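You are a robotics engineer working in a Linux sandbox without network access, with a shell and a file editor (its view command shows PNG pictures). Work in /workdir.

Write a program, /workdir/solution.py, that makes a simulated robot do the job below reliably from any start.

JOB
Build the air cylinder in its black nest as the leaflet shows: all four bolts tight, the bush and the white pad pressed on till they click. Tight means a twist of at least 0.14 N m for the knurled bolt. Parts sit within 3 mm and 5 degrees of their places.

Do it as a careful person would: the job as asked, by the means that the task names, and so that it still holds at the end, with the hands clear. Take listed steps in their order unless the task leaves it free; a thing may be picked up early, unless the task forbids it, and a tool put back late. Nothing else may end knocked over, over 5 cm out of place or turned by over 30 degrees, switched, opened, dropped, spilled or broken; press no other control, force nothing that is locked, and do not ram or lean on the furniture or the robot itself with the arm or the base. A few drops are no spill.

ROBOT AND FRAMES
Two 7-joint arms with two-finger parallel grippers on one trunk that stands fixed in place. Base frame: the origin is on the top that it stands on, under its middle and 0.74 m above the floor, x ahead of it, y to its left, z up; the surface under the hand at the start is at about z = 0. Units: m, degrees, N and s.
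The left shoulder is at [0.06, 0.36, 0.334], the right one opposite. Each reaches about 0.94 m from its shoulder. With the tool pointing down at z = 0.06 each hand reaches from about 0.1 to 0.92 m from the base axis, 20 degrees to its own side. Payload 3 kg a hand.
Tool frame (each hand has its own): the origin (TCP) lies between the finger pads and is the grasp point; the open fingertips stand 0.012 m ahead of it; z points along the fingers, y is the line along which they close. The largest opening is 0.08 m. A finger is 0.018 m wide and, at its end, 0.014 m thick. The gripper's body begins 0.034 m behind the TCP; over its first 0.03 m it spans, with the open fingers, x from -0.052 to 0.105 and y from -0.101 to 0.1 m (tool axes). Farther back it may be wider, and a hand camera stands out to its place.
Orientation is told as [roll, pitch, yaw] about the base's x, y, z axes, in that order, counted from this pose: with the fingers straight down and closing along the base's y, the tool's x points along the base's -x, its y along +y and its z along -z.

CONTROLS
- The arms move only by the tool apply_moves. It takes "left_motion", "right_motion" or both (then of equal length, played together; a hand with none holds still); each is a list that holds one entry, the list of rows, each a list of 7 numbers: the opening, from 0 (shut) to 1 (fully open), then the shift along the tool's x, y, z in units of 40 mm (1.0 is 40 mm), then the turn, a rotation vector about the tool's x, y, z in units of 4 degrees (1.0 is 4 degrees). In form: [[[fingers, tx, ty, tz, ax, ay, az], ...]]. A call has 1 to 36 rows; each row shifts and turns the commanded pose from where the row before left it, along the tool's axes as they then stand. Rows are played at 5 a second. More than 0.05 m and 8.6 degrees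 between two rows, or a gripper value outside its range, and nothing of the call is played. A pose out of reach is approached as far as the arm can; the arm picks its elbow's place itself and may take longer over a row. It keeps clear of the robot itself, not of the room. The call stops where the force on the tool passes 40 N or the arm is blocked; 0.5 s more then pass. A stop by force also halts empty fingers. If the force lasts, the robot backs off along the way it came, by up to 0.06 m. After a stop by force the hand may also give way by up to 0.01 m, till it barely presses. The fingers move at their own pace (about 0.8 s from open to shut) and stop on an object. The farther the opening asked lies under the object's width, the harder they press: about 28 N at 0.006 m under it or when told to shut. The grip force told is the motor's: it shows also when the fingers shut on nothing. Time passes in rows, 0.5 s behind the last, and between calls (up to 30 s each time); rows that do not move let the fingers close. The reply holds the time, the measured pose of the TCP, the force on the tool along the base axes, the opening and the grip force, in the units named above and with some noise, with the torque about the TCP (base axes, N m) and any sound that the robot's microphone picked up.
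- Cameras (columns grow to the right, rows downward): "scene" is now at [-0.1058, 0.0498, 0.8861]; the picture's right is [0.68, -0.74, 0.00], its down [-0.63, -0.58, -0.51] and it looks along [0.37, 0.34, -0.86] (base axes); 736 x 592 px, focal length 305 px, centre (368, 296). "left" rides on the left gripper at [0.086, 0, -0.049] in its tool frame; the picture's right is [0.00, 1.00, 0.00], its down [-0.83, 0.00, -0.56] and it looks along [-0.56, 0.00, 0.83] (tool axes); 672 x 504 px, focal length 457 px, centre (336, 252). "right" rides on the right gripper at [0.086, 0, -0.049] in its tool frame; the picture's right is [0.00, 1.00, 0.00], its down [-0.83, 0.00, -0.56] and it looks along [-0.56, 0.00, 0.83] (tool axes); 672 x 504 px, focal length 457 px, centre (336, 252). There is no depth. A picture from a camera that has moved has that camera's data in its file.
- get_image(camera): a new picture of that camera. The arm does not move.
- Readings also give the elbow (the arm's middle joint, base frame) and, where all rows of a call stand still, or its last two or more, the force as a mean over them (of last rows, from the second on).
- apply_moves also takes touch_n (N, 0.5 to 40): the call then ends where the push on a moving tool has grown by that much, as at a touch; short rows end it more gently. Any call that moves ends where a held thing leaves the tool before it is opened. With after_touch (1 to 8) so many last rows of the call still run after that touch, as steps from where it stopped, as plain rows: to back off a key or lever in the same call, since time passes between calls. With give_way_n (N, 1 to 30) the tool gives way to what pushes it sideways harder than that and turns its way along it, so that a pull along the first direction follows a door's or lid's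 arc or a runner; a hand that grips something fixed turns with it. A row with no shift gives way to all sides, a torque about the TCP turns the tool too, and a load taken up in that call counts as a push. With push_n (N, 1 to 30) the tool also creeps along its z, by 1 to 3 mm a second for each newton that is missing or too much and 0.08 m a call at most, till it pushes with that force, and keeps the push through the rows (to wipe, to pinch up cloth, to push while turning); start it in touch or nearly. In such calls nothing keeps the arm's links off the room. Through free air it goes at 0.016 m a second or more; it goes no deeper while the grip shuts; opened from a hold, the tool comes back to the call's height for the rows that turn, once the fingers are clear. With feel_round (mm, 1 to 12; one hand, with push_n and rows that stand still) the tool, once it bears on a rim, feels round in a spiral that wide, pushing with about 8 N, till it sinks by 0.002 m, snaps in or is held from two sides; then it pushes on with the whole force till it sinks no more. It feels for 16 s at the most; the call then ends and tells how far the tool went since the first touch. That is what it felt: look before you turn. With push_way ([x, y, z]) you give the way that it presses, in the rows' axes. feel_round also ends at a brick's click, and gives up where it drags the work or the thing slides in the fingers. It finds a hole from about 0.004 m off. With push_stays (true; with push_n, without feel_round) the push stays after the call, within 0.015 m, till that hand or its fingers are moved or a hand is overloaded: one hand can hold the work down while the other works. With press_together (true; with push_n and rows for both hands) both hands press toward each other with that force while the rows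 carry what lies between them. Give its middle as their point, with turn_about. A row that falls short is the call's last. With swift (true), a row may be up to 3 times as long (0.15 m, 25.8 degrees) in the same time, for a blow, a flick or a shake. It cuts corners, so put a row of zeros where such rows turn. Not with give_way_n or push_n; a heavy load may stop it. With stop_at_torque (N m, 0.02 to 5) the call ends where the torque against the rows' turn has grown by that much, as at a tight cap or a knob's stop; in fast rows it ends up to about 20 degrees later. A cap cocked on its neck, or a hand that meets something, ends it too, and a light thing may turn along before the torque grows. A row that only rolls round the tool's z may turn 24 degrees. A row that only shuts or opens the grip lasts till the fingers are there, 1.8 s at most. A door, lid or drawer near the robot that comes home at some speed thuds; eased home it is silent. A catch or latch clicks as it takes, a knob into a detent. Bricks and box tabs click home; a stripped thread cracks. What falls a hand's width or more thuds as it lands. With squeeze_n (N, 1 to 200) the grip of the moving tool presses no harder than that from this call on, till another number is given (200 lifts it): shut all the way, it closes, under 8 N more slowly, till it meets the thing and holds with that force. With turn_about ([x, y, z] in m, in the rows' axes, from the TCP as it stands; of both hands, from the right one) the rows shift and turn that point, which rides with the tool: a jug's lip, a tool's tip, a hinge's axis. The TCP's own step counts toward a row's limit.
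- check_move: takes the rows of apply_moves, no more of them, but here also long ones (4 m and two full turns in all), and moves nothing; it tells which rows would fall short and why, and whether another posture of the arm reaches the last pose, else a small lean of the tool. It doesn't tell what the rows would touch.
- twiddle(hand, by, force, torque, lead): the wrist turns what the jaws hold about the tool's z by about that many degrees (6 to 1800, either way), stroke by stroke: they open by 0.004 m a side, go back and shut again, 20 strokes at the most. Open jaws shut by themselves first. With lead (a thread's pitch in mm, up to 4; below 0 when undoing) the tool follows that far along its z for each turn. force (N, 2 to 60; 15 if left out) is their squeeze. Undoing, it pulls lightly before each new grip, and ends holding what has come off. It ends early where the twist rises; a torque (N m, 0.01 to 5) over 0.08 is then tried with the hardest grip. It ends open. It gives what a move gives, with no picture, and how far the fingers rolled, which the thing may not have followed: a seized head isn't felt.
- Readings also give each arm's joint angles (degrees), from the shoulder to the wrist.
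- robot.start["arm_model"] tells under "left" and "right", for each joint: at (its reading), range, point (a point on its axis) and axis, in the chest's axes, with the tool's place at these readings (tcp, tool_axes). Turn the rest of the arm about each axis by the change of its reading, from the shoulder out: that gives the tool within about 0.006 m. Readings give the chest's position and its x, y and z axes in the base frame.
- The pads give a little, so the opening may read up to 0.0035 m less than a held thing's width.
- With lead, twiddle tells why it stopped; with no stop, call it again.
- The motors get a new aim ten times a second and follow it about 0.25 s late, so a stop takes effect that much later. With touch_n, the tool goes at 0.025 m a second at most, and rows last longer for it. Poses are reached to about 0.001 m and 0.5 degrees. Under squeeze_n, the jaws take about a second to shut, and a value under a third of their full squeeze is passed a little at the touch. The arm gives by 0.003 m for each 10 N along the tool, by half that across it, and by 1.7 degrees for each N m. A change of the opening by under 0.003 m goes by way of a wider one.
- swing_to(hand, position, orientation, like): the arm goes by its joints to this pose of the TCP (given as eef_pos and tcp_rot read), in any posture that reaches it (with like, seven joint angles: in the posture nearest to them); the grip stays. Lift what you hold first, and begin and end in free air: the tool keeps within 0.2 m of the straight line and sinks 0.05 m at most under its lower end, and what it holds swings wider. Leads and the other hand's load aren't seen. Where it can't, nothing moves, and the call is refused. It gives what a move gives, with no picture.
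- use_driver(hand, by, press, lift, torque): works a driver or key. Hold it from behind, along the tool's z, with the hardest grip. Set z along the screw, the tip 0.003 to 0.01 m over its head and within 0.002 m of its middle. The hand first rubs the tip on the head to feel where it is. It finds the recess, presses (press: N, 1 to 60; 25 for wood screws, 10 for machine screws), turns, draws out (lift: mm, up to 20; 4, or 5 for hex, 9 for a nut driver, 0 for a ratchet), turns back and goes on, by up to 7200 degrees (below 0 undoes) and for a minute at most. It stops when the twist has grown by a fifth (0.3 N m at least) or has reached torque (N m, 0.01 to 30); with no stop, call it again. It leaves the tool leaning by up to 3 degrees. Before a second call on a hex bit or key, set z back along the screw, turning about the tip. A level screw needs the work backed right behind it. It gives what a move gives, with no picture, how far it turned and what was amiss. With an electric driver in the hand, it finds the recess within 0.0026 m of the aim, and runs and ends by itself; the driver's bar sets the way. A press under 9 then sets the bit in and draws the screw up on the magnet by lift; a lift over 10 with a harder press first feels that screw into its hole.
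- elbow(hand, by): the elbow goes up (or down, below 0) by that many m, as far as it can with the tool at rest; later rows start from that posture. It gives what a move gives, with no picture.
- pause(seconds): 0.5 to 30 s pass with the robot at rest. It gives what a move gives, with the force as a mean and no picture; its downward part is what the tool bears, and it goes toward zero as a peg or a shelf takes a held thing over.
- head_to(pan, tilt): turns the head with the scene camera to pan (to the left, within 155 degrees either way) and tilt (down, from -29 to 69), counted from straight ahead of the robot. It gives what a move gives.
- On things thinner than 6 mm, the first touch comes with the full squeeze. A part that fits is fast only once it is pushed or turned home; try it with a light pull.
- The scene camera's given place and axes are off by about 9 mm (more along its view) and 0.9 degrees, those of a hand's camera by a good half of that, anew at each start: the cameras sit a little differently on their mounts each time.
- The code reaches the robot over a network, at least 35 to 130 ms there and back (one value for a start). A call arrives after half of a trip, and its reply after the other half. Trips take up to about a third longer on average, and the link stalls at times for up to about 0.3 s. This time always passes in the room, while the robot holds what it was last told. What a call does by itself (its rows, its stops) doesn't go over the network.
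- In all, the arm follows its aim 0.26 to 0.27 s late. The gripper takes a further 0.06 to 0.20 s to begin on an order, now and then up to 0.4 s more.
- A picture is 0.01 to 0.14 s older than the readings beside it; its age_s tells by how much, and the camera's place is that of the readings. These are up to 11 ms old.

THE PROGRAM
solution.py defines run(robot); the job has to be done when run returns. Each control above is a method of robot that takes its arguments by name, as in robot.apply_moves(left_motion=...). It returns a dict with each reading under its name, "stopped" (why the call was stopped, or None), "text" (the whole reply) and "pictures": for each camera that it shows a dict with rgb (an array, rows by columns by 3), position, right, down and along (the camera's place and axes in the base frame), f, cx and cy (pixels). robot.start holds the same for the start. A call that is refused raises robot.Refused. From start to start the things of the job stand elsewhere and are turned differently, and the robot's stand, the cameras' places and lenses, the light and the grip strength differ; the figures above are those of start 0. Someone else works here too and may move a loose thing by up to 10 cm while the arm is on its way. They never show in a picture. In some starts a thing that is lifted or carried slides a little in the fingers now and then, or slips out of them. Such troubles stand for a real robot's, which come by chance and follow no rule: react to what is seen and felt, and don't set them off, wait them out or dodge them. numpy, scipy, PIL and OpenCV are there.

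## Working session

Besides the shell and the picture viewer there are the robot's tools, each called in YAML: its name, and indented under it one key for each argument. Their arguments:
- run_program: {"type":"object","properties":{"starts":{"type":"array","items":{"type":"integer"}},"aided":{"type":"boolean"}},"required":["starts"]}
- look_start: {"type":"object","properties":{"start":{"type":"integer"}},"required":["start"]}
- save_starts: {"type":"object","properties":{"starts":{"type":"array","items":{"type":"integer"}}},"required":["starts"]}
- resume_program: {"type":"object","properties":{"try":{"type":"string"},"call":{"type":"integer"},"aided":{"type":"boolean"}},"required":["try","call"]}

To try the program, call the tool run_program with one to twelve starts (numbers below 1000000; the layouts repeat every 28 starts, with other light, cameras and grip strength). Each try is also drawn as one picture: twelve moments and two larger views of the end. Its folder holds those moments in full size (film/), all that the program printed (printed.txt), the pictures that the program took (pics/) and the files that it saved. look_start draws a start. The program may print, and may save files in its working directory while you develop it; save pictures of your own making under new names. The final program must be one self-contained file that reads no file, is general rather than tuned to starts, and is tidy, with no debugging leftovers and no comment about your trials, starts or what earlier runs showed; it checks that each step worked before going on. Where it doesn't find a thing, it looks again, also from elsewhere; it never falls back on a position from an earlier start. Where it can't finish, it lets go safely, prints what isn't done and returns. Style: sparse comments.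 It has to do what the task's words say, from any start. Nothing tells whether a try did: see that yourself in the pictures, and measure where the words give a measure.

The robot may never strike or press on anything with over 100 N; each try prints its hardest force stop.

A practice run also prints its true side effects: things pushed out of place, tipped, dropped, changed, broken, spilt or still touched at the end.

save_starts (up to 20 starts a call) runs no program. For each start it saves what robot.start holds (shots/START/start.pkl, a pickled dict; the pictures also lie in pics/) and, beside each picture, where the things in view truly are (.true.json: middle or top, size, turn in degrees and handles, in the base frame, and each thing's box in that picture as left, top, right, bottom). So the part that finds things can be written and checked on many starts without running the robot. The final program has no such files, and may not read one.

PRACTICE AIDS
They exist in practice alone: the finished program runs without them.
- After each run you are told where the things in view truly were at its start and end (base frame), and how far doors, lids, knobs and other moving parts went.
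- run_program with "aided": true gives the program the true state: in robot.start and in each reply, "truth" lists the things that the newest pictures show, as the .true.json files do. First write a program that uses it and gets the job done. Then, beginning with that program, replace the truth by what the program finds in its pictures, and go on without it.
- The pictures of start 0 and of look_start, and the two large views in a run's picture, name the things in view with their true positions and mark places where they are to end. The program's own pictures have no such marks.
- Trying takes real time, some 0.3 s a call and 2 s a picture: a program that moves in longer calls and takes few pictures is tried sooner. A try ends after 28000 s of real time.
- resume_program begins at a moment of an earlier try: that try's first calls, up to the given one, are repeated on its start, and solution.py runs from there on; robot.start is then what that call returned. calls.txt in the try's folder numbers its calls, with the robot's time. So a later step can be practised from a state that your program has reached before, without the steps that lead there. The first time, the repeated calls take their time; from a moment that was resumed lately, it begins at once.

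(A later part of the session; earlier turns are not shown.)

```bash
cd /workdir; cat dev/mk.sh; cat dev/hook.py; cat dev/e10.py; cat dev/lib.py; cat dev/sub.py; cat dev/dry.py; nproc
```

```text
#!/bin/bash
# mk.sh [until] [resume_dir step] ; mk.sh final
cd /workdir
if [ "$1" = final ]; then cat src/*.py > solution.py; else
{ cat src/*.py dev/hook.py; echo "UNTIL = ${1:-99}"; if [ -n "$2" ]; then echo "RESUME = ('$2', $3)"; else echo "RESUME = None"; fi; [ -n "$4" ] && cat $4; } > solution.py; fi
python -m pyflakes solution.py 2>/dev/null | grep -v -E "redefinition|os'"; python -m py_compile solution.py


# ======== development hooks
import pickle, time, traceback, sys, os
np.set_printoptions(suppress=True, precision=1, linewidth=200)
_log = open('log.txt', 'w'); _rec = open('rec.pkl', 'wb'); _N = [0]; _V = [0]; _last = {}
def LOG(*a): print(*a, file=_log, flush=True)
def REC(*a): pickle.dump(a, _rec); _rec.flush()
def _t(t): return (t.kind, t.at.copy(), t.axes.copy())
def _s(t): return f'{t.kind} {t.at*1000} yaw {t.yaw:.1f} lean {np.degrees(t.axis[:2])}'
class Proxy:
    def __init__(s, r): s.r = r; s.start = r.start; s.Refused = r.Refused
    def __getattr__(s, name):
        def f(**k):
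            _N[0] += 1
            try: rep = getattr(s.r, name)(**k)
            except s.r.Refused as e: LOG(_N[0], name, 'REFUSED', e, k.get('like') and np.round(k['like'])); raise
            h = k.get('hand') or k.get('camera') or ('left' if 'left_motion' in k else 'right' if 'right_motion' in k else None)
            if name == 'get_image': _last['truth'] = rep.get('truth'); return rep
            if not h: return rep
            std = ('stop', 'stopped', 'text', 'clock', 'pictures', 'truth', 'chest', 'head pan', 'left', 'right')
            extra = {a: b for a, b in rep.items() if not a.startswith(std)}
            q = np.array(rep[h + '_joint angles']); rows = k.pop(h + '_motion', None)
            arg = f"dq {np.abs(q - k['like']).max():.0f}" if name == 'swing_to' else str({a: np.round(np.float64(b), 2).tolist() for a, b in k.items() if a != 'hand'})[1:-1]
            if rows: r = np.array(rows[0]); arg += f' o{r[-1,0]*80:.0f} d{r[:,1:4].sum(0)*40} r{r[:,4:].sum(0)*4}'
            LOG(f"  {_N[0]} {rep['clock']:.0f}s {name[:5]} {h[0]} {arg} -> {np.array(rep[h+'_eef_pos'])*1000} {np.array(rep[h+'_tcp_rot'])} F{np.array(rep[h+'_force'])} T{np.array(rep[h+'_ft_torque'])*100} w{rep[h+'_width']*1000:.1f} q{q.round().astype(int)}", (rep['stopped'] or '')[:110], extra or '')
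            return rep
        return f
_view0 = View.__init__
def _view(s, picture, lens, opening, balls):
    _view0(s, picture, lens, opening, balls); s.id = _N[0]
    REC('view', s.id, dict(picture, rgb=cv2.imencode('.png', s.rgb)[1]), lens.copy(), opening, balls, _last.get('truth'))
View.__init__ = _view
_fit0 = fit
def fit(thing, views, doubts, others=(), **k):
    r = _fit0(thing, views, doubts, others, **k)
    if len(views) < 5 and thing.kind != 'pads':
        REC('fit', _t(thing), [v.id for v in views], doubts, [_t(o) for o in others], _t(r[0]), r[1], sys._getframe(1).f_code.co_name)
        tr = [t for t in _last.get('truth') or [] if t['name'].endswith(thing.kind)]
        tr = min(tr, key=lambda t: norm(t['centre'] - r[0].middle)) if tr else None
        LOG('fit', sys._getframe(1).f_code.co_name, [v.id for v in views], _s(r[0]), 'moved', (r[0].at - thing.at) * 1000, f'c {r[1]:.2f}', f"TRUE {np.array(tr['centre'])*1000} z{tr['foot_top_z']} yaw {tr['yaw']} tilt {tr['tilt']}" if tr else '')
    return r
def _trace(name):
    f0 = getattr(Job, name)
    def f(s, *a, **k):
        LOG('>>', name, *[_s(x) if isinstance(x, Thing) else f'stance {x.site.thing.kind} {x.hand} rise {x.rise*1000:.0f} {x.at*1000} {Rotation.from_matrix(x.axes @ DOWN).as_euler("xyz", degrees=True)} q{x.posture.round()} cost {x.cost:.1f} held {x.grip.held.middle*1000}' if isinstance(x, Stance) else x.name if isinstance(x, Step) else x if isinstance(x, str) else '' for x in a])
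        try: return f0(s, *a, **k)
        except Trouble as e: LOG('!! TROUBLE in', name, e); raise
    setattr(Job, name, f)
for _n in ('take', 'put', 'set_down', 'tighten', 'search', 'press', 'run_down', 'draw', 'hook'):
    if hasattr(Job, _n): _trace(_n)
def _dump(job):
    b = job.base
    return dict(base=(b.left_wall, b.front_wall, [_t(l) for l in b.leaflets], np.float16(b.clutter)), lists={k: [_t(t) for t in getattr(job, k)] for k in ('fixtures', 'loose', 'lost')}, built={k: _t(t) for k, t in job.built.items()},
                arms={h: (a.lens, a.bias, a.opening) for h, a in job.arms.items()}, calls=_N[0])
_do0, _survey0, _run0 = Job.do, Job.survey, run
def _do(s, step):
    k = STEPS.index(step)
    if k < _last.get('from', 0): return
    pickle.dump(_dump(s), open(f'state{k}.pkl', 'wb')); LOG(f'==== step {k} {step.kind} after call {_N[0]} real {time.time() - _last["t0"]:.0f} cpu {time.process_time():.0f}')
    if k > UNTIL: raise SystemExit
    return _do0(s, step)
def _survey(s):
    if not RESUME:
        _survey0(s); REC('lens', {h: a.lens for h, a in s.arms.items()}); LOG('lens', *[a.lens * [1e3, 1e3, 1e3, 10, 10, 10] for a in s.arms.values()]); return
    d = pickle.load(open(f'/workdir/runs/{RESUME[0]}/state{RESUME[1]}.pkl', 'rb')); _last['from'] = RESUME[1]; _N[0] = d['calls']
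    b = d['base']; s.base = Room(b[0], b[1], tuple(Thing(*l) for l in b[2]), clutter=np.float32(b[3])); s.built = {k: Thing(*t) for k, t in d['built'].items()}
    for k, l in d['lists'].items(): setattr(s, k, [Thing(*t) for t in l])
    for h, a in s.arms.items(): a.lens, a.bias, a.opening = d['arms'][h]
Job.do, Job.survey = _do, _survey
def run(robot):
    _last['t0'] = time.time()
    try: _run0(Proxy(robot))
    except SystemExit: pass
    except Exception: LOG(traceback.format_exc()); print(traceback.format_exc()[-300:])
    LOG('END real', time.time() - _last['t0'])

_go0 = Arm.go
def _go(s, at, axes=None, **k):
    r = _go0(s, at, axes, **k)
    LOG('    err', (s.at - at) * 1000, turn_of(s.axes @ s.aim_axes.T), *(['foot', s.load.at * 1000] if s.held else []))
    return r
Arm.go = _go
def _layout(job):
    P = {t.kind: t.at[:2] for t in job.others()}
    def d(n):
        K = pickle.load(open(f'/workdir/data/det{n}.pkl', 'rb'))['known']
        return sum(norm(at[:2] - P[k]) for k, at, yaw in K if k in ('piston', 'barrel', 'nest', 'spring'))
    return min(range(28), key=d)
MODES = {9: 'level', 18: 'tilted', 5: 'work', 22: 'mid'}
_survey1, _take1, _search1, _fasten1 = Job.survey, Job.take, Job.search, Job.fasten
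def _survey2(s):
    _survey1(s); _last['mode'] = MODES.get(_layout(s)); _last['dropped'] = set(); LOG('MODE', _last['mode'])
_rng = np.random.default_rng(1)
def _take2(s, stance):
    _take1(s, stance); mode, arm = _last['mode'], s.arms[stance.hand]; kind = arm.held.kind
    step = next(x for x in STEPS if x.name not in s.built)
    if not mode or step.kind != kind or step.name in _last['dropped'] or step.corner in (2, 3): return
    _last['dropped'].add(step.name); grip = Grip(arm.held, FULL_OPENING); ways = s.planner(); best = None
    spots = [p for p in s.spots(standing(kind, (0, 0))) if p.yaw == 0]; g = s.goal(step); hi = g.thing.at[2] + g.rises[0]
    if mode == 'level': sites = [Site(standing(kind, p.at, y, _rng.uniform(.08, .16)), (.01,), s.work()) for p in spots[:4] for y in (0, 45)]
    if mode == 'tilted': sites = [Site(resting(kind, p.at, y, 75 if kind != 'front head' else 100, .04), (.01,), s.work()) for p in spots[:4] for y in range(0, 360, 30)] + [Site(resting(kind, p.at, y, 60, .05), (.01,), s.work()) for p in spots[:4] for y in range(0, 360, 30)]
    if mode == 'work': sites = [Site(standing(kind, g.thing.at + rz(_rng.uniform(0, 360))[0] * _rng.uniform(.012, .045), g.thing.yaw + 20, hi), (.01,), s.work()) for _ in range(3)]
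    if mode == 'mid': sites = [Site(standing(kind, (g.thing.at + s.taken.at) / 2, y, (hi + .07) / 2 + z), (.01,), s.work()) for y in (0, 45) for z in (0.02, .08)]
    for site in sites: best = ways.stance(arm.hand, grip, site, best.cost - .3 if best else 30) or best
    if not best: LOG('NO DROP STANCE'); return
    s.swing(arm.hand, best.posture); LOG('TEST DROP', _s(arm.load)); s.lost.append(arm.load); arm.held = None; arm.grip(FULL_OPENING); arm.call('pause', seconds=2)
    raise Trouble('test drop')
def _evidence(t, views, others):
    return sum((np.sqrt(e.nearest(np.zeros(len(e.points)), 1.0)[1]) - .2).sum() for e in (Edges(t, v, others) for v in views) if len(e.points))
def _search2(s, part, step):
    kind = part.kind; views = []; tr = None
    def pick():
        c = [t for t in _last.get('truth') or [] if t['name'].endswith(kind) and not any(o.kind == kind and norm(o.middle - t['centre']) < .012 for o in s.others())]
        return min(c, key=lambda t: norm(part.middle[:2] - t['centre'][:2])) if c else None
    n0 = _N[0]; look0 = s.look
    def look(h):
        nonlocal tr
        v = look0(h); tr = pick() or tr; return v
    s.look = look
    try:
        views = s.views_of(part.middle * (1, 1, 0), 3, .32)
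        if not tr: s.arms['left'].robot.get_image(camera='scene'); tr = pick()
        if not tr: s.views_of(part.middle * (1, 1, 0), 3, .5)
        if not tr: LOG('NO TRUTH; skipping'); s.lost.remove(part); s.built[step.name] = s.place_of(step, step.seat); return
        if norm(part.middle[:2] - tr['centre'][:2]) > .08: views += s.views_of(vec(tr['centre']), 3, .3)
    finally: del s.look
    c, tilt = vec(tr['centre']), tr['tilt']
    if kind in ('barrel', 'spring') or 'ring' in kind: tilt = min(tilt, 180 - tilt)
    G = []
    for yaw in range(0, 360, 15 if tilt % 180 > 2 and tilt < 178 or 'head' in kind else 360):
        A = rz(yaw) @ ry(tilt * (tilt > 2))
        for spin in range(0, 360 if kind == 'rear head' else 90, 15) if 'head' in kind and 4 < tilt < 176 else (0,):
            B = A @ rz(spin); t = Thing(kind, c - B @ vec(-.0075 * (kind == 'rear head'), 0, SHAPES[kind].height / 2), B); G.append((_evidence(t, views[-3:], []), t))
    G = [fit(t, views, level(2 * MM, 8 * bool(t.symmetry)), s.others())[0] for _, t in sorted(G, key=lambda g: -g[0])[:8]]
    t = max(G, key=lambda t: _evidence(t, views, s.others()))
    REC('search', _t(part), [v.id for v in views], [_t(o) for o in s.others()], _t(t), tr, step.name, _dump(s))
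    LOG('>> TRUTH SEARCH', _s(t), 'tilt', t.tilt, 'from', part.middle * 1000, tr, [v.id for v in views])
    s.lost.remove(part); seat = s.place_of(step, step.seat)
    if kind == step.kind and norm(t.middle - seat.middle) < 3 * MM and t.tilt < 5: s.built[step.name] = seat
    else: s.loose.append(t)
_do1 = Job.do
def _do2(s, step):
    try: _do1(s, step)
    except Trouble as e:
        LOG('STEP FAILED', step.name, e); print('STEP FAILED', step.name, e)
        for a in s.arms.values(): a.held = None; a.grip(FULL_OPENING)
        s.lost.clear(); s.built[step.name] = s.place_of(step, step.seat)
        if step.kind in ('rear head', 'barrel', 'piston', 'front head'): raise
ATTEMPTS = 6
Job.survey, Job.take, Job.search, Job.do = _survey2, _take2, _search2, _do2
Job.fasten = lambda s, b: None if _last['mode'] else _fasten1(s, b)
import glob, pickle, time, sys
for _f in sorted(glob.glob('/workdir/src/*.py')): exec(compile(open(_f).read(), _f, 'exec'))
np.set_printoptions(suppress=True, precision=2, linewidth=170)
NAMES = {'cylinder barrel': 'barrel', 'return spring': 'spring', 'guide bush': 'bush', 'knurled bolt': 'bolt', 'clamp pad': 'pad'}
def rot_of(r, h): return Rotation.from_euler('xyz', r[h + '_tcp_rot'], degrees=True).as_matrix() @ DOWN
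_a = np.radians(34.09)
MOUNT0 = np.array([[0, 1, 0], [-np.cos(_a), 0, -np.sin(_a)], [-np.sin(_a), 0, np.cos(_a)]]).T
def truth_things(tl):
    out = []
    for t in tl:
        k = NAMES.get(t['name'], t['name'])
        if k not in SHAPES: continue
        c = np.array(t['centre']); yaw = t['yaw']
        if k == 'rear head': yaw = yaw + 90; c = c + rz(yaw) @ vec(.0075, 0, 0)
        th = standing(k, c, yaw, t['foot_top_z'][0])
        if not any(o.kind == k and norm(o.at - th.at) < .01 for o in out): out.append(th)
    return out
def load(n):
    st, S = pickle.load(open(f'/workdir/data/s{n}.pkl', 'rb'))
    lenses = {h: np.zeros(6) for h in HANDS}; views = []; tl = list(st['truth'])
    for h, p, t, r in S:
        o = HANDS[h == 'left']
        balls = np.vstack([MAST, np.c_[arm_balls(h, np.array(r[h + '_joint angles'])), ARM_R][:len(BALL_R)], np.c_[arm_balls(o, PARKED), ARM_R]])
        v = View(p, lenses[h], r[h + '_width'], balls); v.hand = h; views.append(v); tl += t
    for h in HANDS:
        b = np.mean([v.tcp - r[h + '_eef_pos'] for v, (g, p, t, r) in zip(views, S) if g == h], 0)
        for v in views:
            if v.hand == h: v.tcp -= b; v.given_at -= b
    return st, views, lenses, truth_things(tl), tl
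def crop(view, things, others=(), size=400, pad=1.3, draw=True, centre=None, half=None, gam=.6):
    c = view.project(things[0].middle if centre is None else centre); h = (half or things[0].size * pad) * view.f / ((things[0].middle - view.eye) @ view.axes[:, 2])
    g = np.linspace(-h, h, size); uv = np.stack(np.meshgrid(c[0] - g, c[1] - g), -1)
    im = view.sample(view.rgb, uv, cv2.INTER_CUBIC); im = np.uint8(255 * (im / 255) ** gam)
    if draw:
        for t in things:
            for p in (c + h - Edges(t, view, [o for o in [*others, *things] if o is not t], 0).pixels) / (2 * h) * (size - 1):
                cv2.circle(im, tuple(np.int32(p * 16)), 12, (255, 0, 255), -1, cv2.LINE_AA, 4)
    return im
def sheet(ims, cols, out='/tmp/a.png'):
    ims = list(ims) + [0 * ims[0]] * (-len(ims) % cols)
    cv2.imwrite(out, np.vstack([np.hstack(ims[i:i + cols]) for i in range(0, len(ims), cols)])[..., ::-1])
def label(im, s):
    im = np.ascontiguousarray(im); cv2.putText(im, str(s), (3, 12), 0, .42, (255, 255, 0), 1); return im
def loadc(n):
    st, views, lenses, things, tl = load(n)
    for h, l in pickle.load(open(f'/workdir/data/cal{n}.pkl', 'rb')).items(): lenses[h][:] = l
    return st, views, lenses, things, tl
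def scene(n):
    o = pickle.load(open(f'/workdir/data/det{n}.pkl', 'rb')); T = [standing(k, at, yaw, at[2]) for k, at, yaw in o['known']]
    nest = [t for t in T if t.kind == 'nest'][0]; leaf = min([t for t in T if t.kind == 'leaflet'], key=lambda t: abs(t.at[1] - nest.at[1]))
    T = [t for t in T if t.kind != 'leaflet']; B = np.array([t.at for t in T if t.kind == 'bolt']); d = np.linalg.svd(B - B.mean(0))[2][0]
    T.append(standing('bolt block', B.mean(0), np.degrees(np.arctan2(d[1], d[0]))))
    return Room(o['w'] - .003, leaf.at[0] + LEAFLET_DEPTH, (leaf,)), T
assert np.allclose(MOUNT0, CAMERA_AXES)
def rec(run):
    V, F, L = {}, [], None
    f = open(f'/workdir/runs/{run}/rec.pkl', 'rb')
    while True:
        try: a = pickle.load(f)
        except Exception: break
        if a[0] == 'view': V[a[1]] = a
        elif a[0] == 'fit': F.append(dict(thing=Thing(*a[1]), ids=a[2], doubts=a[3], others=[Thing(*o) for o in a[4]], res=Thing(*a[5]), c=a[6], caller=a[7]))
        elif a[0] == 'lens': L = a[1]
    class Lazy(dict):
        def __missing__(s, i):
            a = V[i]; v = View(dict(a[2], rgb=cv2.imdecode(a[2]['rgb'], 1)), a[3], a[4], a[5]); v.id = i; v.truth = a[6]; s[i] = v; return v
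    Z = Lazy(); Z.ids = list(V); Z.raw = V
    return Z, F, L
def topmap(base, T, title='', balls=None, S=800, y1=None):
    y1 = y1 or base.left_wall + .04
    P = grid((-.08, .6), (y1 - .78, y1), 1 / S)[::-1, ::-1]; im = np.full(P.shape, 235, np.uint8)
    im[P[..., 1] > base.left_wall] = (60, 110, 60)
    im[replace(base, left_wall=9, clutter=None, blocks=(), balls=()).gap(P[..., None, :], 0) < 0] = (200, 200, 255)
    if base.clutter is not None: im[Room(9, 9, clutter=base.clutter, balls=()).gap(P[..., None, :], 0) < 0] = (255, 200, 200)
    im[block_gaps(ARM_FEET, P).min(-1) < 0] = 170
    px = lambda p: (int((y1 - p[1]) * S), int((.6 - p[0]) * S))
    for t in sorted(T, key=lambda t: t.top[2]):
        im[block_gaps(t.blocks(), P).min(-1) < 0] = (int(min(255, t.top[2] * 2000)), 60, 160)
    for t in T:
        if 'bolt' not in t.kind: cv2.putText(im, t.kind[:4], (px(t.at)[0] - 12, px(t.at)[1] - int(t.shape.radius * S * .8) - 3), 0, .4, (0, 0, 0), 1)
    for b in balls if balls is not None else (): cv2.circle(im, px(b), int(b[3] * S), (0, 150, 0), 1)
    cv2.putText(im, str(title), (40, 20), 0, .6, (0, 0, 0), 2); return im
def scenec(n):
    base, T = scene(n); base.clutter = clutter_field(pickle.load(open(f'/workdir/data/H{n}.pkl', 'rb'))); return base, T
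def survey_views(run):
    V,F,L=rec(run); n=pickle.load(open(f'/workdir/runs/{run}/state0.pkl','rb'))['calls']
    lens={'l':np.zeros(6),'r':np.zeros(6)}; vs=[]
    for i in V.ids:
        if i<=n: V[i].hand='l' if V[i].balls[-len(BALL_R),1]>0 else 'r'; V[i].lens=lens[V[i].hand]; vs.append(V[i])
    return vs,lens,L
def sub(p,*pairs):
    p='/workdir/'+p; s=open(p).read()
    for a,b in zip(pairs[::2],pairs[1::2]):
        assert a in s,a
        s=s.replace(a,b)
    open(p,'w').write(s)
def cut(p,a,b,new):
    p='/workdir/'+p; s=open(p).read(); i=s.index(a); j=s.index(b,i) if b else len(s)
    open(p,'w').write(s[:i]+new+s[j:])
# kinematic dry run of the planner and path finder
exec(open('/workdir/dev/lib.py').read())
class Fake:
    class Refused(Exception): pass
    def __init__(s): s.start={}; s.n=0; [s.start.update(s.rep(h,PARKED)) for h in HANDS]
    def rep(s,h,q):
        p,R=tool_pose(h,vec(q)); return {h+'_joint angles':vec(q),h+'_eef_pos':p,h+'_tcp_rot':Rotation.from_matrix(R@DOWN).as_euler('xyz',degrees=True),h+'_width':.06,'stopped':None}
    def swing_to(s,hand,like,**k): s.n+=1; return s.rep(hand,like)
class Out:
    def append(s,x): print(x,end=' ',flush=True)
for n in map(int,sys.argv[1:]):
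    base,T=scenec(n); base.left_wall+=.005; f=Fake(); job=Job(f); job.base=base; job.built={'nest':T[0]}; job.fixtures=[T[-1]]; job.loose=T[1:-1]; out=Out(); print(n,end=' '); t0=time.time(); tp=0
    for step in STEPS:
        for _ in range(5):
            try: t1=time.time(); m=job.forestall(step) or job.plan(step); tp+=time.time()-t1
            except Trouble: out.append('NONE-'+step.kind); job.loose.remove([t for t in job.loose if t.kind==step.kind][0]); break
            if not m.put: out.append(f'DRAW-{step.kind}{m.take.site.slide*1000}{m.take.hand[0]}{m.take.cost:.0f}'); m.take.site.thing.at+=m.take.site.slide; continue
            if any(m.put.site.slide): out.append(f'HOOK-{step.kind}{m.put.site.slide*1000}{m.take.hand[0]}{m.take.cost:.0f}/{m.put.cost:.0f}'); min(job.loose,key=lambda t:norm(t.at-m.put.site.thing.at)).at+=m.put.site.slide; continue
            arm=job.arms[m.take.hand]; final=m.put.site.thing.at[2]>0; p=round(np.degrees(np.arcsin(m.take.grip.held.axis[0])))
            s=f"{arm.hand[0]}{p or ''}{'A'*(m.take.grip is not m.put.grip)}{'X'*int(m.put.grip.cost>1.15+abs(p)/40-.2*(p==0))}:{m.take.cost:.0f}/{m.put.cost:.0f}"
            try: job.swing(arm.hand,m.take.posture)
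            except Trouble: s+='NOPATH1'; arm.readings.update(f.rep(arm.hand,m.take.posture))
            job.loose.remove(m.take.site.thing); arm.held=m.put.grip.held
            try: job.swing(arm.hand,m.put.posture)
            except Trouble: s+='NOPATH2'; arm.readings.update(f.rep(arm.hand,m.put.posture))
            arm.held=None; out.append(s if final else f'[{m.take.site.thing.kind[:4]} {s}]')
            if final: break
            job.loose.append(m.put.site.thing)
        job.built[step.name]=job.place_of(step,step.seat)
    print('swings',f.n,'cpu',round(tp),round(time.time()-t0-tp),flush=True)
2
```

```bash
cd /workdir; for d in runs/02[3-5]_*; do echo -n "$d: "; awk '/^====/{s=$4 $5} /heard/{match($0,/heard[^}]*/); printf "%s[%s] ", s, substr($0,RSTART+8,RLENGTH-8)}' $d/log.txt | sed 's/after//g' | cut -c1-330; echo; done
```

```text
runs/023_start121: 
runs/024_start140: 
runs/024_start145: 
runs/024_start147: bush['snap'] pad['snap'] 

runs/024_start148: bush['snap'] pad['pop'] 

runs/024_start149: rearhead['thud'] barrel['thud'] piston['thud'] spring['thud'] 

runs/024_start152: bush['snap'] pad['pop'] pad['snap'] 

runs/024_start153: bush['snap'] wiperring['pop'] wiperring['snap'] pad['snap'] 

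runs/024_start156: 
runs/024_start158: 
runs/024_start160: bush['snap'] pad['snap'] 

runs/024_start162: 
runs/024_start166: bush['thud'] wiperring['thud'] 

runs/025_start137: 
```

```bash
cd /workdir; for n in 148 152 153; do echo == $n; grep -n -B7 -A5 "'pop'" runs/024_start$n/log.txt | grep -v "err" | sed 's/ q\[[^]]*\]//' | cut -c1-260; done; grep -h -i "heard\|sound" runs/024_start152/calls.txt | head
```

```text
== 148
1207-  927 1822s apply r  o29 d[  6.1  -0.1 -30. ] r[0. 0. 0.] -> [330.5 217.1 176.4] [ -0.3  11.3 104.7] F[-0.3 -0.4  1.1] T[1. 0. 3.] w28.9  
1209-  928 1823s apply r  o0 d[0. 0. 0.] r[0. 0. 0.] -> [330.5 217.2 176. ] [ -0.3  11.3 104.7] F[-0.4 -0.6  0.7] T[0. 0. 0.] w0.1  
1210-  929 1824s apply r  o0 d[8.3 0.5 4.7] r[0. 0. 0.] -> [332.8 207.7 173. ] [ -0.3  11.3 104.7] F[ 0.4  0.1 -0.2] T[ 2. -1.  2.] w0.1  
1212-  930 1825s apply r 'touch_n': 4.0 o0 d[-4.   0.1 19.6] r[0. 0. 0.] -> [332.6 208.1 164.9] [ -0.3  11.3 104.7] F[-0.6 -0.3  0.5] T[1. 0. 0.] w0.1 stopped in row 5 (right hand): the force on the tool changed by as much as was asked; the commanded pose now 
1214:  931 1827s apply r 'push_n': 15.0, 'push_way': [-0.2, 0.0, 0.98] o0 d[0. 0. 0.] r[0. 0. 0.] -> [332.9 209.  164.5] [ -0.3  11.1 104.7] F[-0.9 -4.1 13.6] T[6. 9. 4.] w0.1  {'heard': 'pop'}
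1215-  932 1828s apply r 'push_n': 25.0, 'push_way': [-0.2, 0.0, 0.98] o0 d[0. 0. 0.] r[0. 0. 0.] -> [333.  210.2 164.6] [ -0.4  10.8 104.8] F[-3.8 -6.8 24.9] T[ 5. 14.  3.] w0.1  
1216-  933 1830s apply r 'push_n': 30.0, 'push_way': [-0.2, 0.0, 0.98] o0 d[0. 0. 0.] r[0. 0. 0.] -> [333.2 210.6 164.6] [ -0.5  10.6 104.8] F[-2.4 -7.7 28.3] T[ 5. 24.  6.] w0.1  
1217-  934 1831s apply r  o0 d[  7.9  -0.2 -38.9] r[0. 0. 0.] -> [331.6 208.4 188.5] [ -0.2  11.2 104.8] F[-0.8 -0.8  1.5] T[ 3.  1. -2.] w0.1  
1219-  935 1833s apply r  o80 d[0. 0. 0.] r[0. 0. 0.] -> [331.8 208.4 188.7] [ -0.2  11.3 104.8] F[-0.1  0.2 -0.4] T[-1.  1.  3.] w80.0  
== 152
1088-  837 1764s apply r  o0 d[-0.2 -0.   0. ] r[-0.  -0.1  0. ] -> [328.6 263.5 173.1] [-0.2 -0.3 90. ] F[-0.2 -0.2  0.4] T[-3.  1.  1.] w20.8  
1090-  838 1764s apply r 'touch_n': 5.0 o0 d[0.  0.  4.2] r[0. 0. 0.] -> [328.6 263.4 169. ] [-0.3 -0.3 90. ] F[0.4 0.  0.8] T[ 3. -3.  1.] w20.8  
1092-  839 1767s apply r 'touch_n': 6.0 o0 d[ 0.2  0.1 21.2] r[0. 0. 0.] -> [329.9 262.9 151.1] [-0.2 -0.3 90. ] F[-0.1  0.5 -0.3] T[1. 0. 3.] w20.8 stopped in row 6 (right hand): the force on the tool changed by as much as was asked; the commanded pose now l 
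1094-  840 1768s apply r 'push_n': 10.0, 'push_way': [0.01, 0.0, 1.0] o0 d[0. 0. 0.] r[0. 0. 0.] -> [329.9 263.1 151.1] [-0.3 -0.5 90. ] F[-0.1 -2.9  8.9] T[-1.  2.  0.] w20.8  
1095:  841 1770s apply r 'push_n': 18.0, 'push_way': [0.01, 0.0, 1.0] o0 d[0. 0. 0.] r[0. 0. 0.] -> [330.1 263.8 150.7] [-0.3 -0.7 90. ] F[-3.3 -4.  18.3] T[-4. 13.  0.] w20.8  {'heard': 'pop'}
1096-  842 1772s apply r  o29 d[0. 0. 0.] r[0. 0. 0.] -> [330.2 263.8 150.7] [-0.3 -0.7 90. ] F[0.  0.1 0.5] T[ 1.  1. -1.] w29.1  {'heard': 'snap'}
1097-  843 1773s apply r  o29 d[ -0.4  -0.2 -52.3] r[0. 0. 0.] -> [330.  262.4 192.2] [-0.3 -0.7 90. ] F[ 0.6 -0.3 -0.3] T[-1.  0.  3.] w29.1  
1099-  844 1774s apply r  o80 d[0. 0. 0.] r[0. 0. 0.] -> [330.1 262.4 192.1] [-0.3 -0.7 90. ] F[-0.2  0.4  0. ] T[ 0.  2. -5.] w79.9  
1100-fit locate [846] pad [330.  263.1 132. ] yaw 0.0 lean [0. 0.] moved [ 0.2 -0.7  0. ] c 0.57 TRUE [330. 265. 141.] z[0.13, 0.151] yaw -46.0 tilt 0
== 153
1135-  867 1805s apply r 'touch_n': 6.0 o0 d[-0.2 -0.  15.6] r[0. 0. 0.] -> [330.  261.6 158. ] [ 0.3  0.7 90.1] F[ 0.2 -0.7  1.3] T[ 4. -1.  4.] w19.1 stopped in row 3 (right hand): the force on the tool changed by as much as was asked; the commanded pose now
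1137-fit measure_held [869] wiper ring [330.2 263.9 142.1] yaw -142.3 lean [0.1 0.2] moved [ 0.  -0.  -0.1] c 0.26 TRUE [330. 261. 149.] z[0.144, 0.153] yaw 31.0 tilt 1
1138-fit measure_held [869] wiper ring [330.  264.7 141.1] yaw -142.3 lean [0.1 1.5] moved [-0.1  0.7 -1. ] c 0.32 TRUE [330. 261. 149.] z[0.144, 0.153] yaw 31.0 tilt 1
1139-fit measure_held [869] wiper ring [330.  264.7 141.1] yaw -142.3 lean [0.1 1.5] moved [-0.1  0.8 -1.1] c 0.32 TRUE [330. 261. 149.] z[0.144, 0.153] yaw 31.0 tilt 1
1140-  870 1823s apply r 'push_n': 10.0, 'push_way': [-0.01, -0.0, 1.0], 'feel_round': 3.0 o0 d[0. 0. 0.] r[0. 0. 0.] -> [329.8 264.4 158.4] [ 0.1  0.1 89. ] F[-2.3 -3.1  8.7] T[0. 4. 0.] w19.1  {'the right tool went since the first touch': [-0.0002, 0.0022, 0
1141:  871 1824s apply r 'touch_n': 6.0 o0 d[-0.1 -0.  10.4] r[0. 0. 0.] -> [329.9 263.7 157.7] [ 0.1  0.3 89.5] F[ 0.6 -0.4  0.1] T[-5.  0.  0.] w19.1 stopped in row 3 (right hand): the force on the tool changed by as much as was asked; the commanded pose now
1143-fit measure_held [873] wiper ring [330.5 265.3 141.9] yaw -142.4 lean [-0.2 -0.1] moved [ 0.1 -0.  -0.2] c 0.28 TRUE [330. 262. 148.] z[0.144, 0.153] yaw 30.0 tilt 1
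1144-fit measure_held [873] wiper ring [330.3 266.  141.2] yaw -142.4 lean [-0.1  0.5] moved [-0.1  0.7 -0.8] c 0.33 TRUE [330. 262. 148.] z[0.144, 0.153] yaw 30.0 tilt 1
1145-fit measure_held [873] wiper ring [330.3 266.  141.2] yaw -142.4 lean [-0.1  0.5] moved [-0.1  0.7 -0.8] c 0.33 TRUE [330. 262. 148.] z[0.144, 0.153] yaw 30.0 tilt 1
1146-  874 1830s apply r 'push_n': 10.0, 'push_way': [-0.01, -0.0, 1.0], 'feel_round': 3.0 o0 d[0. 0. 0.] r[0. 0. 0.] -> [329.7 264.7 135.2] [ 0.5  1.  90. ] F[0.5 0.  0.4] T[0. 3. 1.] w19.1 stopped in row 5 (right hand): it sank and bears again, or is held fr
```

```bash
cd /workdir; for n in 147 148 152 153 160; do echo == $n; grep -E "^fit locate.* (pad|bush|wiper ring|piston|front head) \[3[23]" runs/024_start$n/log.txt | tail -9 | cut -c1-200; done; ls runs/024_start152
```

```text
== 147
fit locate [472] front head [330.2 465.5  90. ] yaw 0.3 lean [0. 0.] moved [ 0.5 -0.6  0. ] c 0.44 TRUE [330. 466. 101.] z[0.09, 0.112] yaw -180.0 tilt 0
fit locate [476] front head [330.1 465.5  90. ] yaw 0.2 lean [0. 0.] moved [-0.1 -0.   0. ] c 0.44 TRUE [330. 466. 101.] z[0.09, 0.112] yaw -180.0 tilt 0
fit locate [513] front head [329.6 464.9  90. ] yaw 0.6 lean [0. 0.] moved [-0.5 -0.6  0. ] c 0.41 TRUE [330. 465. 101.] z[0.09, 0.112] yaw -179.0 tilt 0
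fit locate [517] front head [330.  465.3  90. ] yaw 0.6 lean [0. 0.] moved [0.4 0.3 0. ] c 0.42 TRUE [330. 465. 101.] z[0.09, 0.112] yaw -179.0 tilt 0
fit locate [545] front head [329.5 465.1  90. ] yaw 0.7 lean [0. 0.] moved [-0.4 -0.2  0. ] c 0.41 TRUE [330. 465. 101.] z[0.09, 0.112] yaw -179.0 tilt 0
fit locate [549] front head [329.7 465.3  90. ] yaw 0.9 lean [0. 0.] moved [0.2 0.3 0. ] c 0.40 TRUE [330. 465. 101.] z[0.09, 0.112] yaw -179.0 tilt 0
fit locate [986] piston [329.8 464.6  32. ] yaw 0.1 lean [0. 0.] moved [-0.5 -1.6  0. ] c 0.39 TRUE [330. 465.  88.] z[0.032, 0.144] yaw -128.0 tilt 0
fit locate [990] piston [329.8 464.6  32. ] yaw 0.1 lean [0. 0.] moved [0. 0. 0.] c 0.00 TRUE [330. 465.  88.] z[0.032, 0.144] yaw -128.0 tilt 0
fit locate [999] pad [330.2 464.7 132. ] yaw 0.1 lean [0. 0.] moved [0.4 0.1 0. ] c 0.44 TRUE [330. 465. 143.] z[0.132, 0.153] yaw 177.0 tilt 0
== 148
fit locate [618] front head [330.5 215.5  90. ] yaw 0.0 lean [0. 0.] moved [ 0.1 -0.   0. ] c 0.44 TRUE [330. 216. 101.] z[0.09, 0.112] yaw -90.0 tilt 0
fit locate [644] front head [330.8 214.9  90. ] yaw 0.1 lean [0. 0.] moved [ 0.2 -0.5  0. ] c 0.51 TRUE [331. 215. 101.] z[0.09, 0.112] yaw -90.0 tilt 0
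fit locate [648] front head [330.9 215.3  90. ] yaw 0.3 lean [0. 0.] moved [0.2 0.4 0. ] c 0.47 TRUE [331. 215. 101.] z[0.09, 0.112] yaw -90.0 tilt 0
fit locate [881] piston [330.6 214.1  32. ] yaw -0.0 lean [0. 0.] moved [-1.8 -2.1  0. ] c 0.20 TRUE [331. 215.  82.] z[0.026, 0.138] yaw 70.0 tilt 0
fit locate [885] piston [330.4 214.8  32. ] yaw -0.0 lean [0. 0.] moved [-2.  -1.4  0. ] c 0.17 TRUE [331. 215.  82.] z[0.026, 0.138] yaw 70.0 tilt 0
fit locate [897] wiper ring [330.7 214.8 121. ] yaw -0.0 lean [0. 0.] moved [-1.7 -1.3  0. ] c 0.40 TRUE [331. 215. 126.] z[0.121, 0.13] yaw -70.0 tilt 0
fit locate [916] piston [331.  214.4  32. ] yaw -0.0 lean [0. 0.] moved [-1.4 -1.7  0. ] c 0.31 TRUE [331. 215.  82.] z[0.026, 0.138] yaw 71.0 tilt 0
fit locate [920] piston [330.7 215.1  32. ] yaw -0.0 lean [0. 0.] moved [-0.3  0.7  0. ] c 0.57 TRUE [331. 215.  82.] z[0.026, 0.138] yaw 71.0 tilt 0
fit locate [937] pad [331.3 214.  132. ] yaw -0.0 lean [0. 0.] moved [ 0.5 -1.1  0. ] c 0.52 TRUE [331. 215. 140.] z[0.13, 0.151] yaw -136.0 tilt 0
== 152
fit locate [529] front head [330.3 265.5  90. ] yaw 0.0 lean [0. 0.] moved [-0.1  0.3  0. ] c 0.48 TRUE [331. 266. 101.] z[0.09, 0.112] yaw -90.0 tilt 0
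fit locate [558] front head [330.2 264.7  90. ] yaw -0.4 lean [0. 0.] moved [-0.1 -0.8  0. ] c 0.54 TRUE [330. 265. 101.] z[0.09, 0.112] yaw -90.0 tilt 0
fit locate [562] front head [330.3 264.8  90. ] yaw -0.2 lean [0. 0.] moved [0.  0.1 0. ] c 0.45 TRUE [330. 265. 101.] z[0.09, 0.112] yaw -90.0 tilt 0
fit locate [796] piston [330.  264.4  32. ] yaw 0.0 lean [0. 0.] moved [-0.4 -1.8  0. ] c 0.16 TRUE [330. 265.  82.] z[0.026, 0.138] yaw 80.0 tilt 0
fit locate [800] piston [330.1 267.1  32. ] yaw 0.0 lean [0. 0.] moved [-0.3  1.   0. ] c 0.16 TRUE [330. 265.  82.] z[0.026, 0.138] yaw 80.0 tilt 0
fit locate [812] wiper ring [330.1 264.9 121. ] yaw 0.0 lean [0. 0.] moved [-0.3 -1.3  0. ] c 0.38 TRUE [330. 265. 126.] z[0.121, 0.13] yaw -102.0 tilt 0
fit locate [832] piston [329.8 263.8  32. ] yaw 0.0 lean [0. 0.] moved [-0.6 -2.4  0. ] c 0.25 TRUE [330. 265.  82.] z[0.026, 0.138] yaw 80.0 tilt 0
fit locate [836] piston [329.2 261.9  32. ] yaw 0.0 lean [0. 0.] moved [-0.7 -1.9  0. ] c 0.17 TRUE [330. 265.  82.] z[0.026, 0.138] yaw 80.0 tilt 0
fit locate [846] pad [330.  263.1 132. ] yaw 0.0 lean [0. 0.] moved [ 0.2 -0.7  0. ] c 0.57 TRUE [330. 265. 141.] z[0.13, 0.151] yaw -46.0 tilt 0
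== 153
fit locate [591] front head [330.3 264.   90. ] yaw 0.4 lean [0. 0.] moved [-0.2  0.4  0. ] c 0.40 TRUE [330. 264. 101.] z[0.09, 0.112] yaw -180.0 tilt 0
fit locate [619] front head [330.6 263.7  90. ] yaw -0.2 lean [0. 0.] moved [ 0.3 -0.3  0. ] c 0.42 TRUE [331. 264. 101.] z[0.09, 0.112] yaw 180.0 tilt 0
fit locate [623] front head [330.4 264.   90. ] yaw -0.4 lean [0. 0.] moved [-0.2  0.3  0. ] c 0.38 TRUE [331. 264. 101.] z[0.09, 0.112] yaw 180.0 tilt 0
fit locate [860] piston [330.2 264.   32. ] yaw -0.1 lean [0. 0.] moved [-0.6 -0.7  0. ] c 0.41 TRUE [330. 265.  88.] z[0.032, 0.144] yaw 75.0 tilt 0
fit locate [864] piston [330.6 263.9  32. ] yaw -0.1 lean [0. 0.] moved [ 0.4 -0.2  0. ] c 0.39 TRUE [330. 265.  88.] z[0.032, 0.144] yaw 75.0 tilt 0
fit locate [880] wiper ring [330.4 264.5 121. ] yaw -0.1 lean [0. 0.] moved [-0.2  0.6  0. ] c 0.32 TRUE [330. 265. 126.] z[0.121, 0.13] yaw 22.0 tilt 0
fit locate [900] piston [330.5 264.6  32. ] yaw -0.1 lean [0. 0.] moved [-0.2  0.7  0. ] c 0.38 TRUE [330. 265.  88.] z[0.032, 0.144] yaw 77.0 tilt 0
fit locate [904] piston [330.5 266.5  32. ] yaw -0.1 lean [0. 0.] moved [0.  1.9 0. ] c 0.39 TRUE [330. 265.  88.] z[0.032, 0.144] yaw 77.0 tilt 0
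fit locate [917] pad [330.2 264.7 132. ] yaw -0.1 lean [0. 0.] moved [-0.3 -1.9  0. ] c 0.42 TRUE [330. 265. 143.] z[0.132, 0.153] yaw 105.0 tilt 0
== 160
fit locate [511] front head [329.6 465.3  90. ] yaw -0.7 lean [0. 0.] moved [ 0.3 -0.   0. ] c 0.49 TRUE [330. 465. 101.] z[0.09, 0.112] yaw 179.0 tilt 0
fit locate [539] front head [329.3 464.7  90. ] yaw -0.6 lean [0. 0.] moved [-0.3 -0.6  0. ] c 0.51 TRUE [330. 465. 101.] z[0.09, 0.112] yaw 179.0 tilt 0
fit locate [543] front head [329.8 465.   90. ] yaw -0.5 lean [0. 0.] moved [0.5 0.3 0. ] c 0.49 TRUE [330. 465. 101.] z[0.09, 0.112] yaw 179.0 tilt 0
fit locate [799] piston [329.5 464.8  32. ] yaw 0.0 lean [0. 0.] moved [-0.2 -0.6  0. ] c 0.41 TRUE [330. 465.  88.] z[0.032, 0.144] yaw 40.0 tilt 0
fit locate [803] piston [329.7 464.5  32. ] yaw 0.0 lean [0. 0.] moved [ 0.1 -0.3  0. ] c 0.46 TRUE [330. 465.  88.] z[0.032, 0.144] yaw 40.0 tilt 0
fit locate [811] wiper ring [329.8 465.  121. ] yaw 0.0 lean [0. 0.] moved [0.1 0.5 0. ] c 0.34 TRUE [330. 465. 126.] z[0.121, 0.13] yaw -24.0 tilt 0
fit locate [844] piston [327.9 464.4  32. ] yaw 0.0 lean [0. 0.] moved [-1.8 -0.1  0. ] c 0.41 TRUE [330. 465.  88.] z[0.032, 0.144] yaw 40.0 tilt 0
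fit locate [848] piston [325.4 464.2  32. ] yaw 0.0 lean [0. 0.] moved [-2.4 -0.2  0. ] c 0.22 TRUE [330. 465.  88.] z[0.032, 0.144] yaw 40.0 tilt 0
fit locate [861] pad [330.3 465.2 132. ] yaw 0.0 lean [0. 0.] moved [2.4 0.8 0. ] c 0.50 TRUE [330. 465. 143.] z[0.132, 0.153] yaw -51.0 tilt 0
calls.txt
film
film.png
log.txt
pics
printed.txt
rec.pkl
solution.py
state0.pkl
state1.pkl
state10.pkl
state11.pkl
state12.pkl
state13.pkl
state2.pkl
state3.pkl
state4.pkl
state5.pkl
state6.pkl
state7.pkl
state8.pkl
state9.pkl
```

```bash
cd /workdir; for n in 147 160 152; do echo == $n; awk '/==== step 13/{p=1} p' runs/024_start$n/log.txt | awk '/>> put/{p=1} p' | grep -v -E "swing|fit" | sed 's/ q\[[^]]*\]//' | cut -c1-200 | sed -n '7,16p'; done
```

```text
== 147
    err [-0.4  0.   0. ] [-0.  -0.1  0. ] foot [329.3 464.6 152.1]
  992 1901s apply l 'touch_n': 5.0 o0 d[-1.6 -0.   3.7] r[0. 0. 0.] -> [332.5 465.9 172.5] [ 0.  23.4 22.6] F[0.8 0.8 0. ] T[0. 0. 2.] w20.7  
    err [-0.4  0.   0.2] [-0.  -0.1  0. ] foot [329.3 464.6 148.2]
  993 1903s apply l 'touch_n': 6.0 o0 d[-8.4 -0.  19.4] r[0. 0. 0.] -> [333.6 466.1 156.6] [ 0.1 23.5 22.7] F[-0.5  0.3  1. ] T[ 0.  1. -2.] w20.7 stopped in row 6 (left hand): the force on the tool c
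    err [0.7 0.2 5.5] [-0.   0.1  0.1] foot [330.4 464.9 132.3]
  994 1905s apply l 'push_n': 10.0, 'push_way': [-0.4, -0.0, 0.92] o0 d[0. 0. 0.] r[0. 0. 0.] -> [333.8 466.3 156.6] [ 0.1 23.6 22.6] F[-3.7 -1.4  9.5] T[-2.  9.  0.] w20.7  
  995 1906s apply l  o29 d[0. 0. 0.] r[0. 0. 0.] -> [333.6 466.3 156.6] [ 0.  23.5 22.6] F[-0.1  0.9  0.4] T[0. 0. 0.] w28.6  
  996 1908s apply l  o29 d[ 19.3   0.1 -44.4] r[0. 0. 0.] -> [332.9 465.7 201.9] [ 0.1 23.4 22.6] F[-0.1 -0.4 -0.9] T[-2. -2.  2.] w28.6  
    err [-0.9 -0.6 -3.1] [ 0. -0.  0.]
  997 1909s apply l  o80 d[0. 0. 0.] r[0. 0. 0.] -> [332.9 465.7 201.8] [ 0.  23.4 22.6] F[0.8 0.1 0.1] T[-1.  0.  0.] w79.5  
== 160
    err [-0.3 -0.3  0.8] [ 0.1 -0.  -0. ] foot [327.6 464.1 152.8]
  850 1698s apply l 'touch_n': 5.0 o0 d[-0.8  0.   4. ] r[0. 0. 0.] -> [329.6 464.5 172.3] [ 0.  11.6  7.5] F[ 1.  -1.1  0.3] T[ 2. -1.  0.] w20.6  
    err [-0.2 -0.1  0.2] [ 0.1 -0.  -0. ] foot [327.7 464.3 148.2]
  851 1699s apply l 'touch_n': 6.0 o0 d[-4.3  0.  20.8] r[0. 0. 0.] -> [330.6 464.6 165.5] [ 0.  11.6  7.5] F[0.  0.3 0.6] T[ 0. -1.  1.] w20.6 stopped in row 4 (left hand): the force on the tool chan
    err [ 0.8 -0.  14.6] [ 0.1 -0.  -0. ] foot [328.7 464.4 141.4]
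  854 1704s apply l 'push_n': 10.0, 'push_way': [-0.2, 0.0, 0.98], 'feel_round': 3.0 o0 d[0. 0. 0.] r[0. 0. 0.] -> [331.5 464.7 156.4] [ 0.  11.8  7.4] F[-0.5  0.   1.1] T[ 0. -1. -2.] w20.6 stopped i
  855 1705s apply l 'touch_n': 6.0 o0 d[-1.1  0.   5.3] r[0. 0. 0.] -> [331.8 464.9 156.4] [ 0.  11.8  7.4] F[-0.5 -0.3  0.3] T[-2. -4.  1.] w20.6 stopped in row 2 (left hand): the force on the tool c
    err [0.3 0.2 5.4] [ 0.1  0.2 -0.1] foot [329.7 464.7 132.4]
  856 1706s apply l 'push_n': 10.0, 'push_way': [-0.2, 0.0, 0.98] o0 d[0. 0. 0.] r[0. 0. 0.] -> [332.3 465.2 156.3] [ 0.  11.9  7.4] F[-3.2 -1.2  9.4] T[-5.  9.  3.] w20.6  
  857 1708s apply l  o29 d[0. 0. 0.] r[0. 0. 0.] -> [332.2 465.1 156.3] [ 0.  11.8  7.4] F[0.8 0.  0.2] T[-1. -3. -2.] w28.6  
== 152
    err [-1.2  0.5  0.2] [-0.2  0.  -0. ] foot [328.6 264.2 152.3]
  838 1764s apply r 'touch_n': 5.0 o0 d[0.  0.  4.2] r[0. 0. 0.] -> [328.6 263.4 169. ] [-0.3 -0.3 90. ] F[0.4 0.  0.8] T[ 3. -3.  1.] w20.8  
    err [-1.2  0.4  0.2] [-0.2 -0.1 -0. ] foot [328.6 264.1 148.2]
  839 1767s apply r 'touch_n': 6.0 o0 d[ 0.2  0.1 21.2] r[0. 0. 0.] -> [329.9 262.9 151.1] [-0.2 -0.3 90. ] F[-0.1  0.5 -0.3] T[1. 0. 3.] w20.8 stopped in row 6 (right hand): the force on the tool cha
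    err [ 0.1 -0.1  3.6] [-0.2  0.  -0. ] foot [329.9 263.6 130.3]
  840 1768s apply r 'push_n': 10.0, 'push_way': [0.01, 0.0, 1.0] o0 d[0. 0. 0.] r[0. 0. 0.] -> [329.9 263.1 151.1] [-0.3 -0.5 90. ] F[-0.1 -2.9  8.9] T[-1.  2.  0.] w20.8  
  841 1770s apply r 'push_n': 18.0, 'push_way': [0.01, 0.0, 1.0] o0 d[0. 0. 0.] r[0. 0. 0.] -> [330.1 263.8 150.7] [-0.3 -0.7 90. ] F[-3.3 -4.  18.3] T[-4. 13.  0.] w20.8  {'heard': 'pop'}
  842 1772s apply r  o29 d[0. 0. 0.] r[0. 0. 0.] -> [330.2 263.8 150.7] [-0.3 -0.7 90. ] F[0.  0.1 0.5] T[ 1.  1. -1.] w29.1  {'heard': 'snap'}
  843 1773s apply r  o29 d[ -0.4  -0.2 -52.3] r[0. 0. 0.] -> [330.  262.4 192.2] [-0.3 -0.7 90. ] F[ 0.6 -0.3 -0.3] T[-1.  0.  3.] w29.1  
    err [ -0.1  -1.4 -10.8] [ 0.2 -0.1 -0. ]
```

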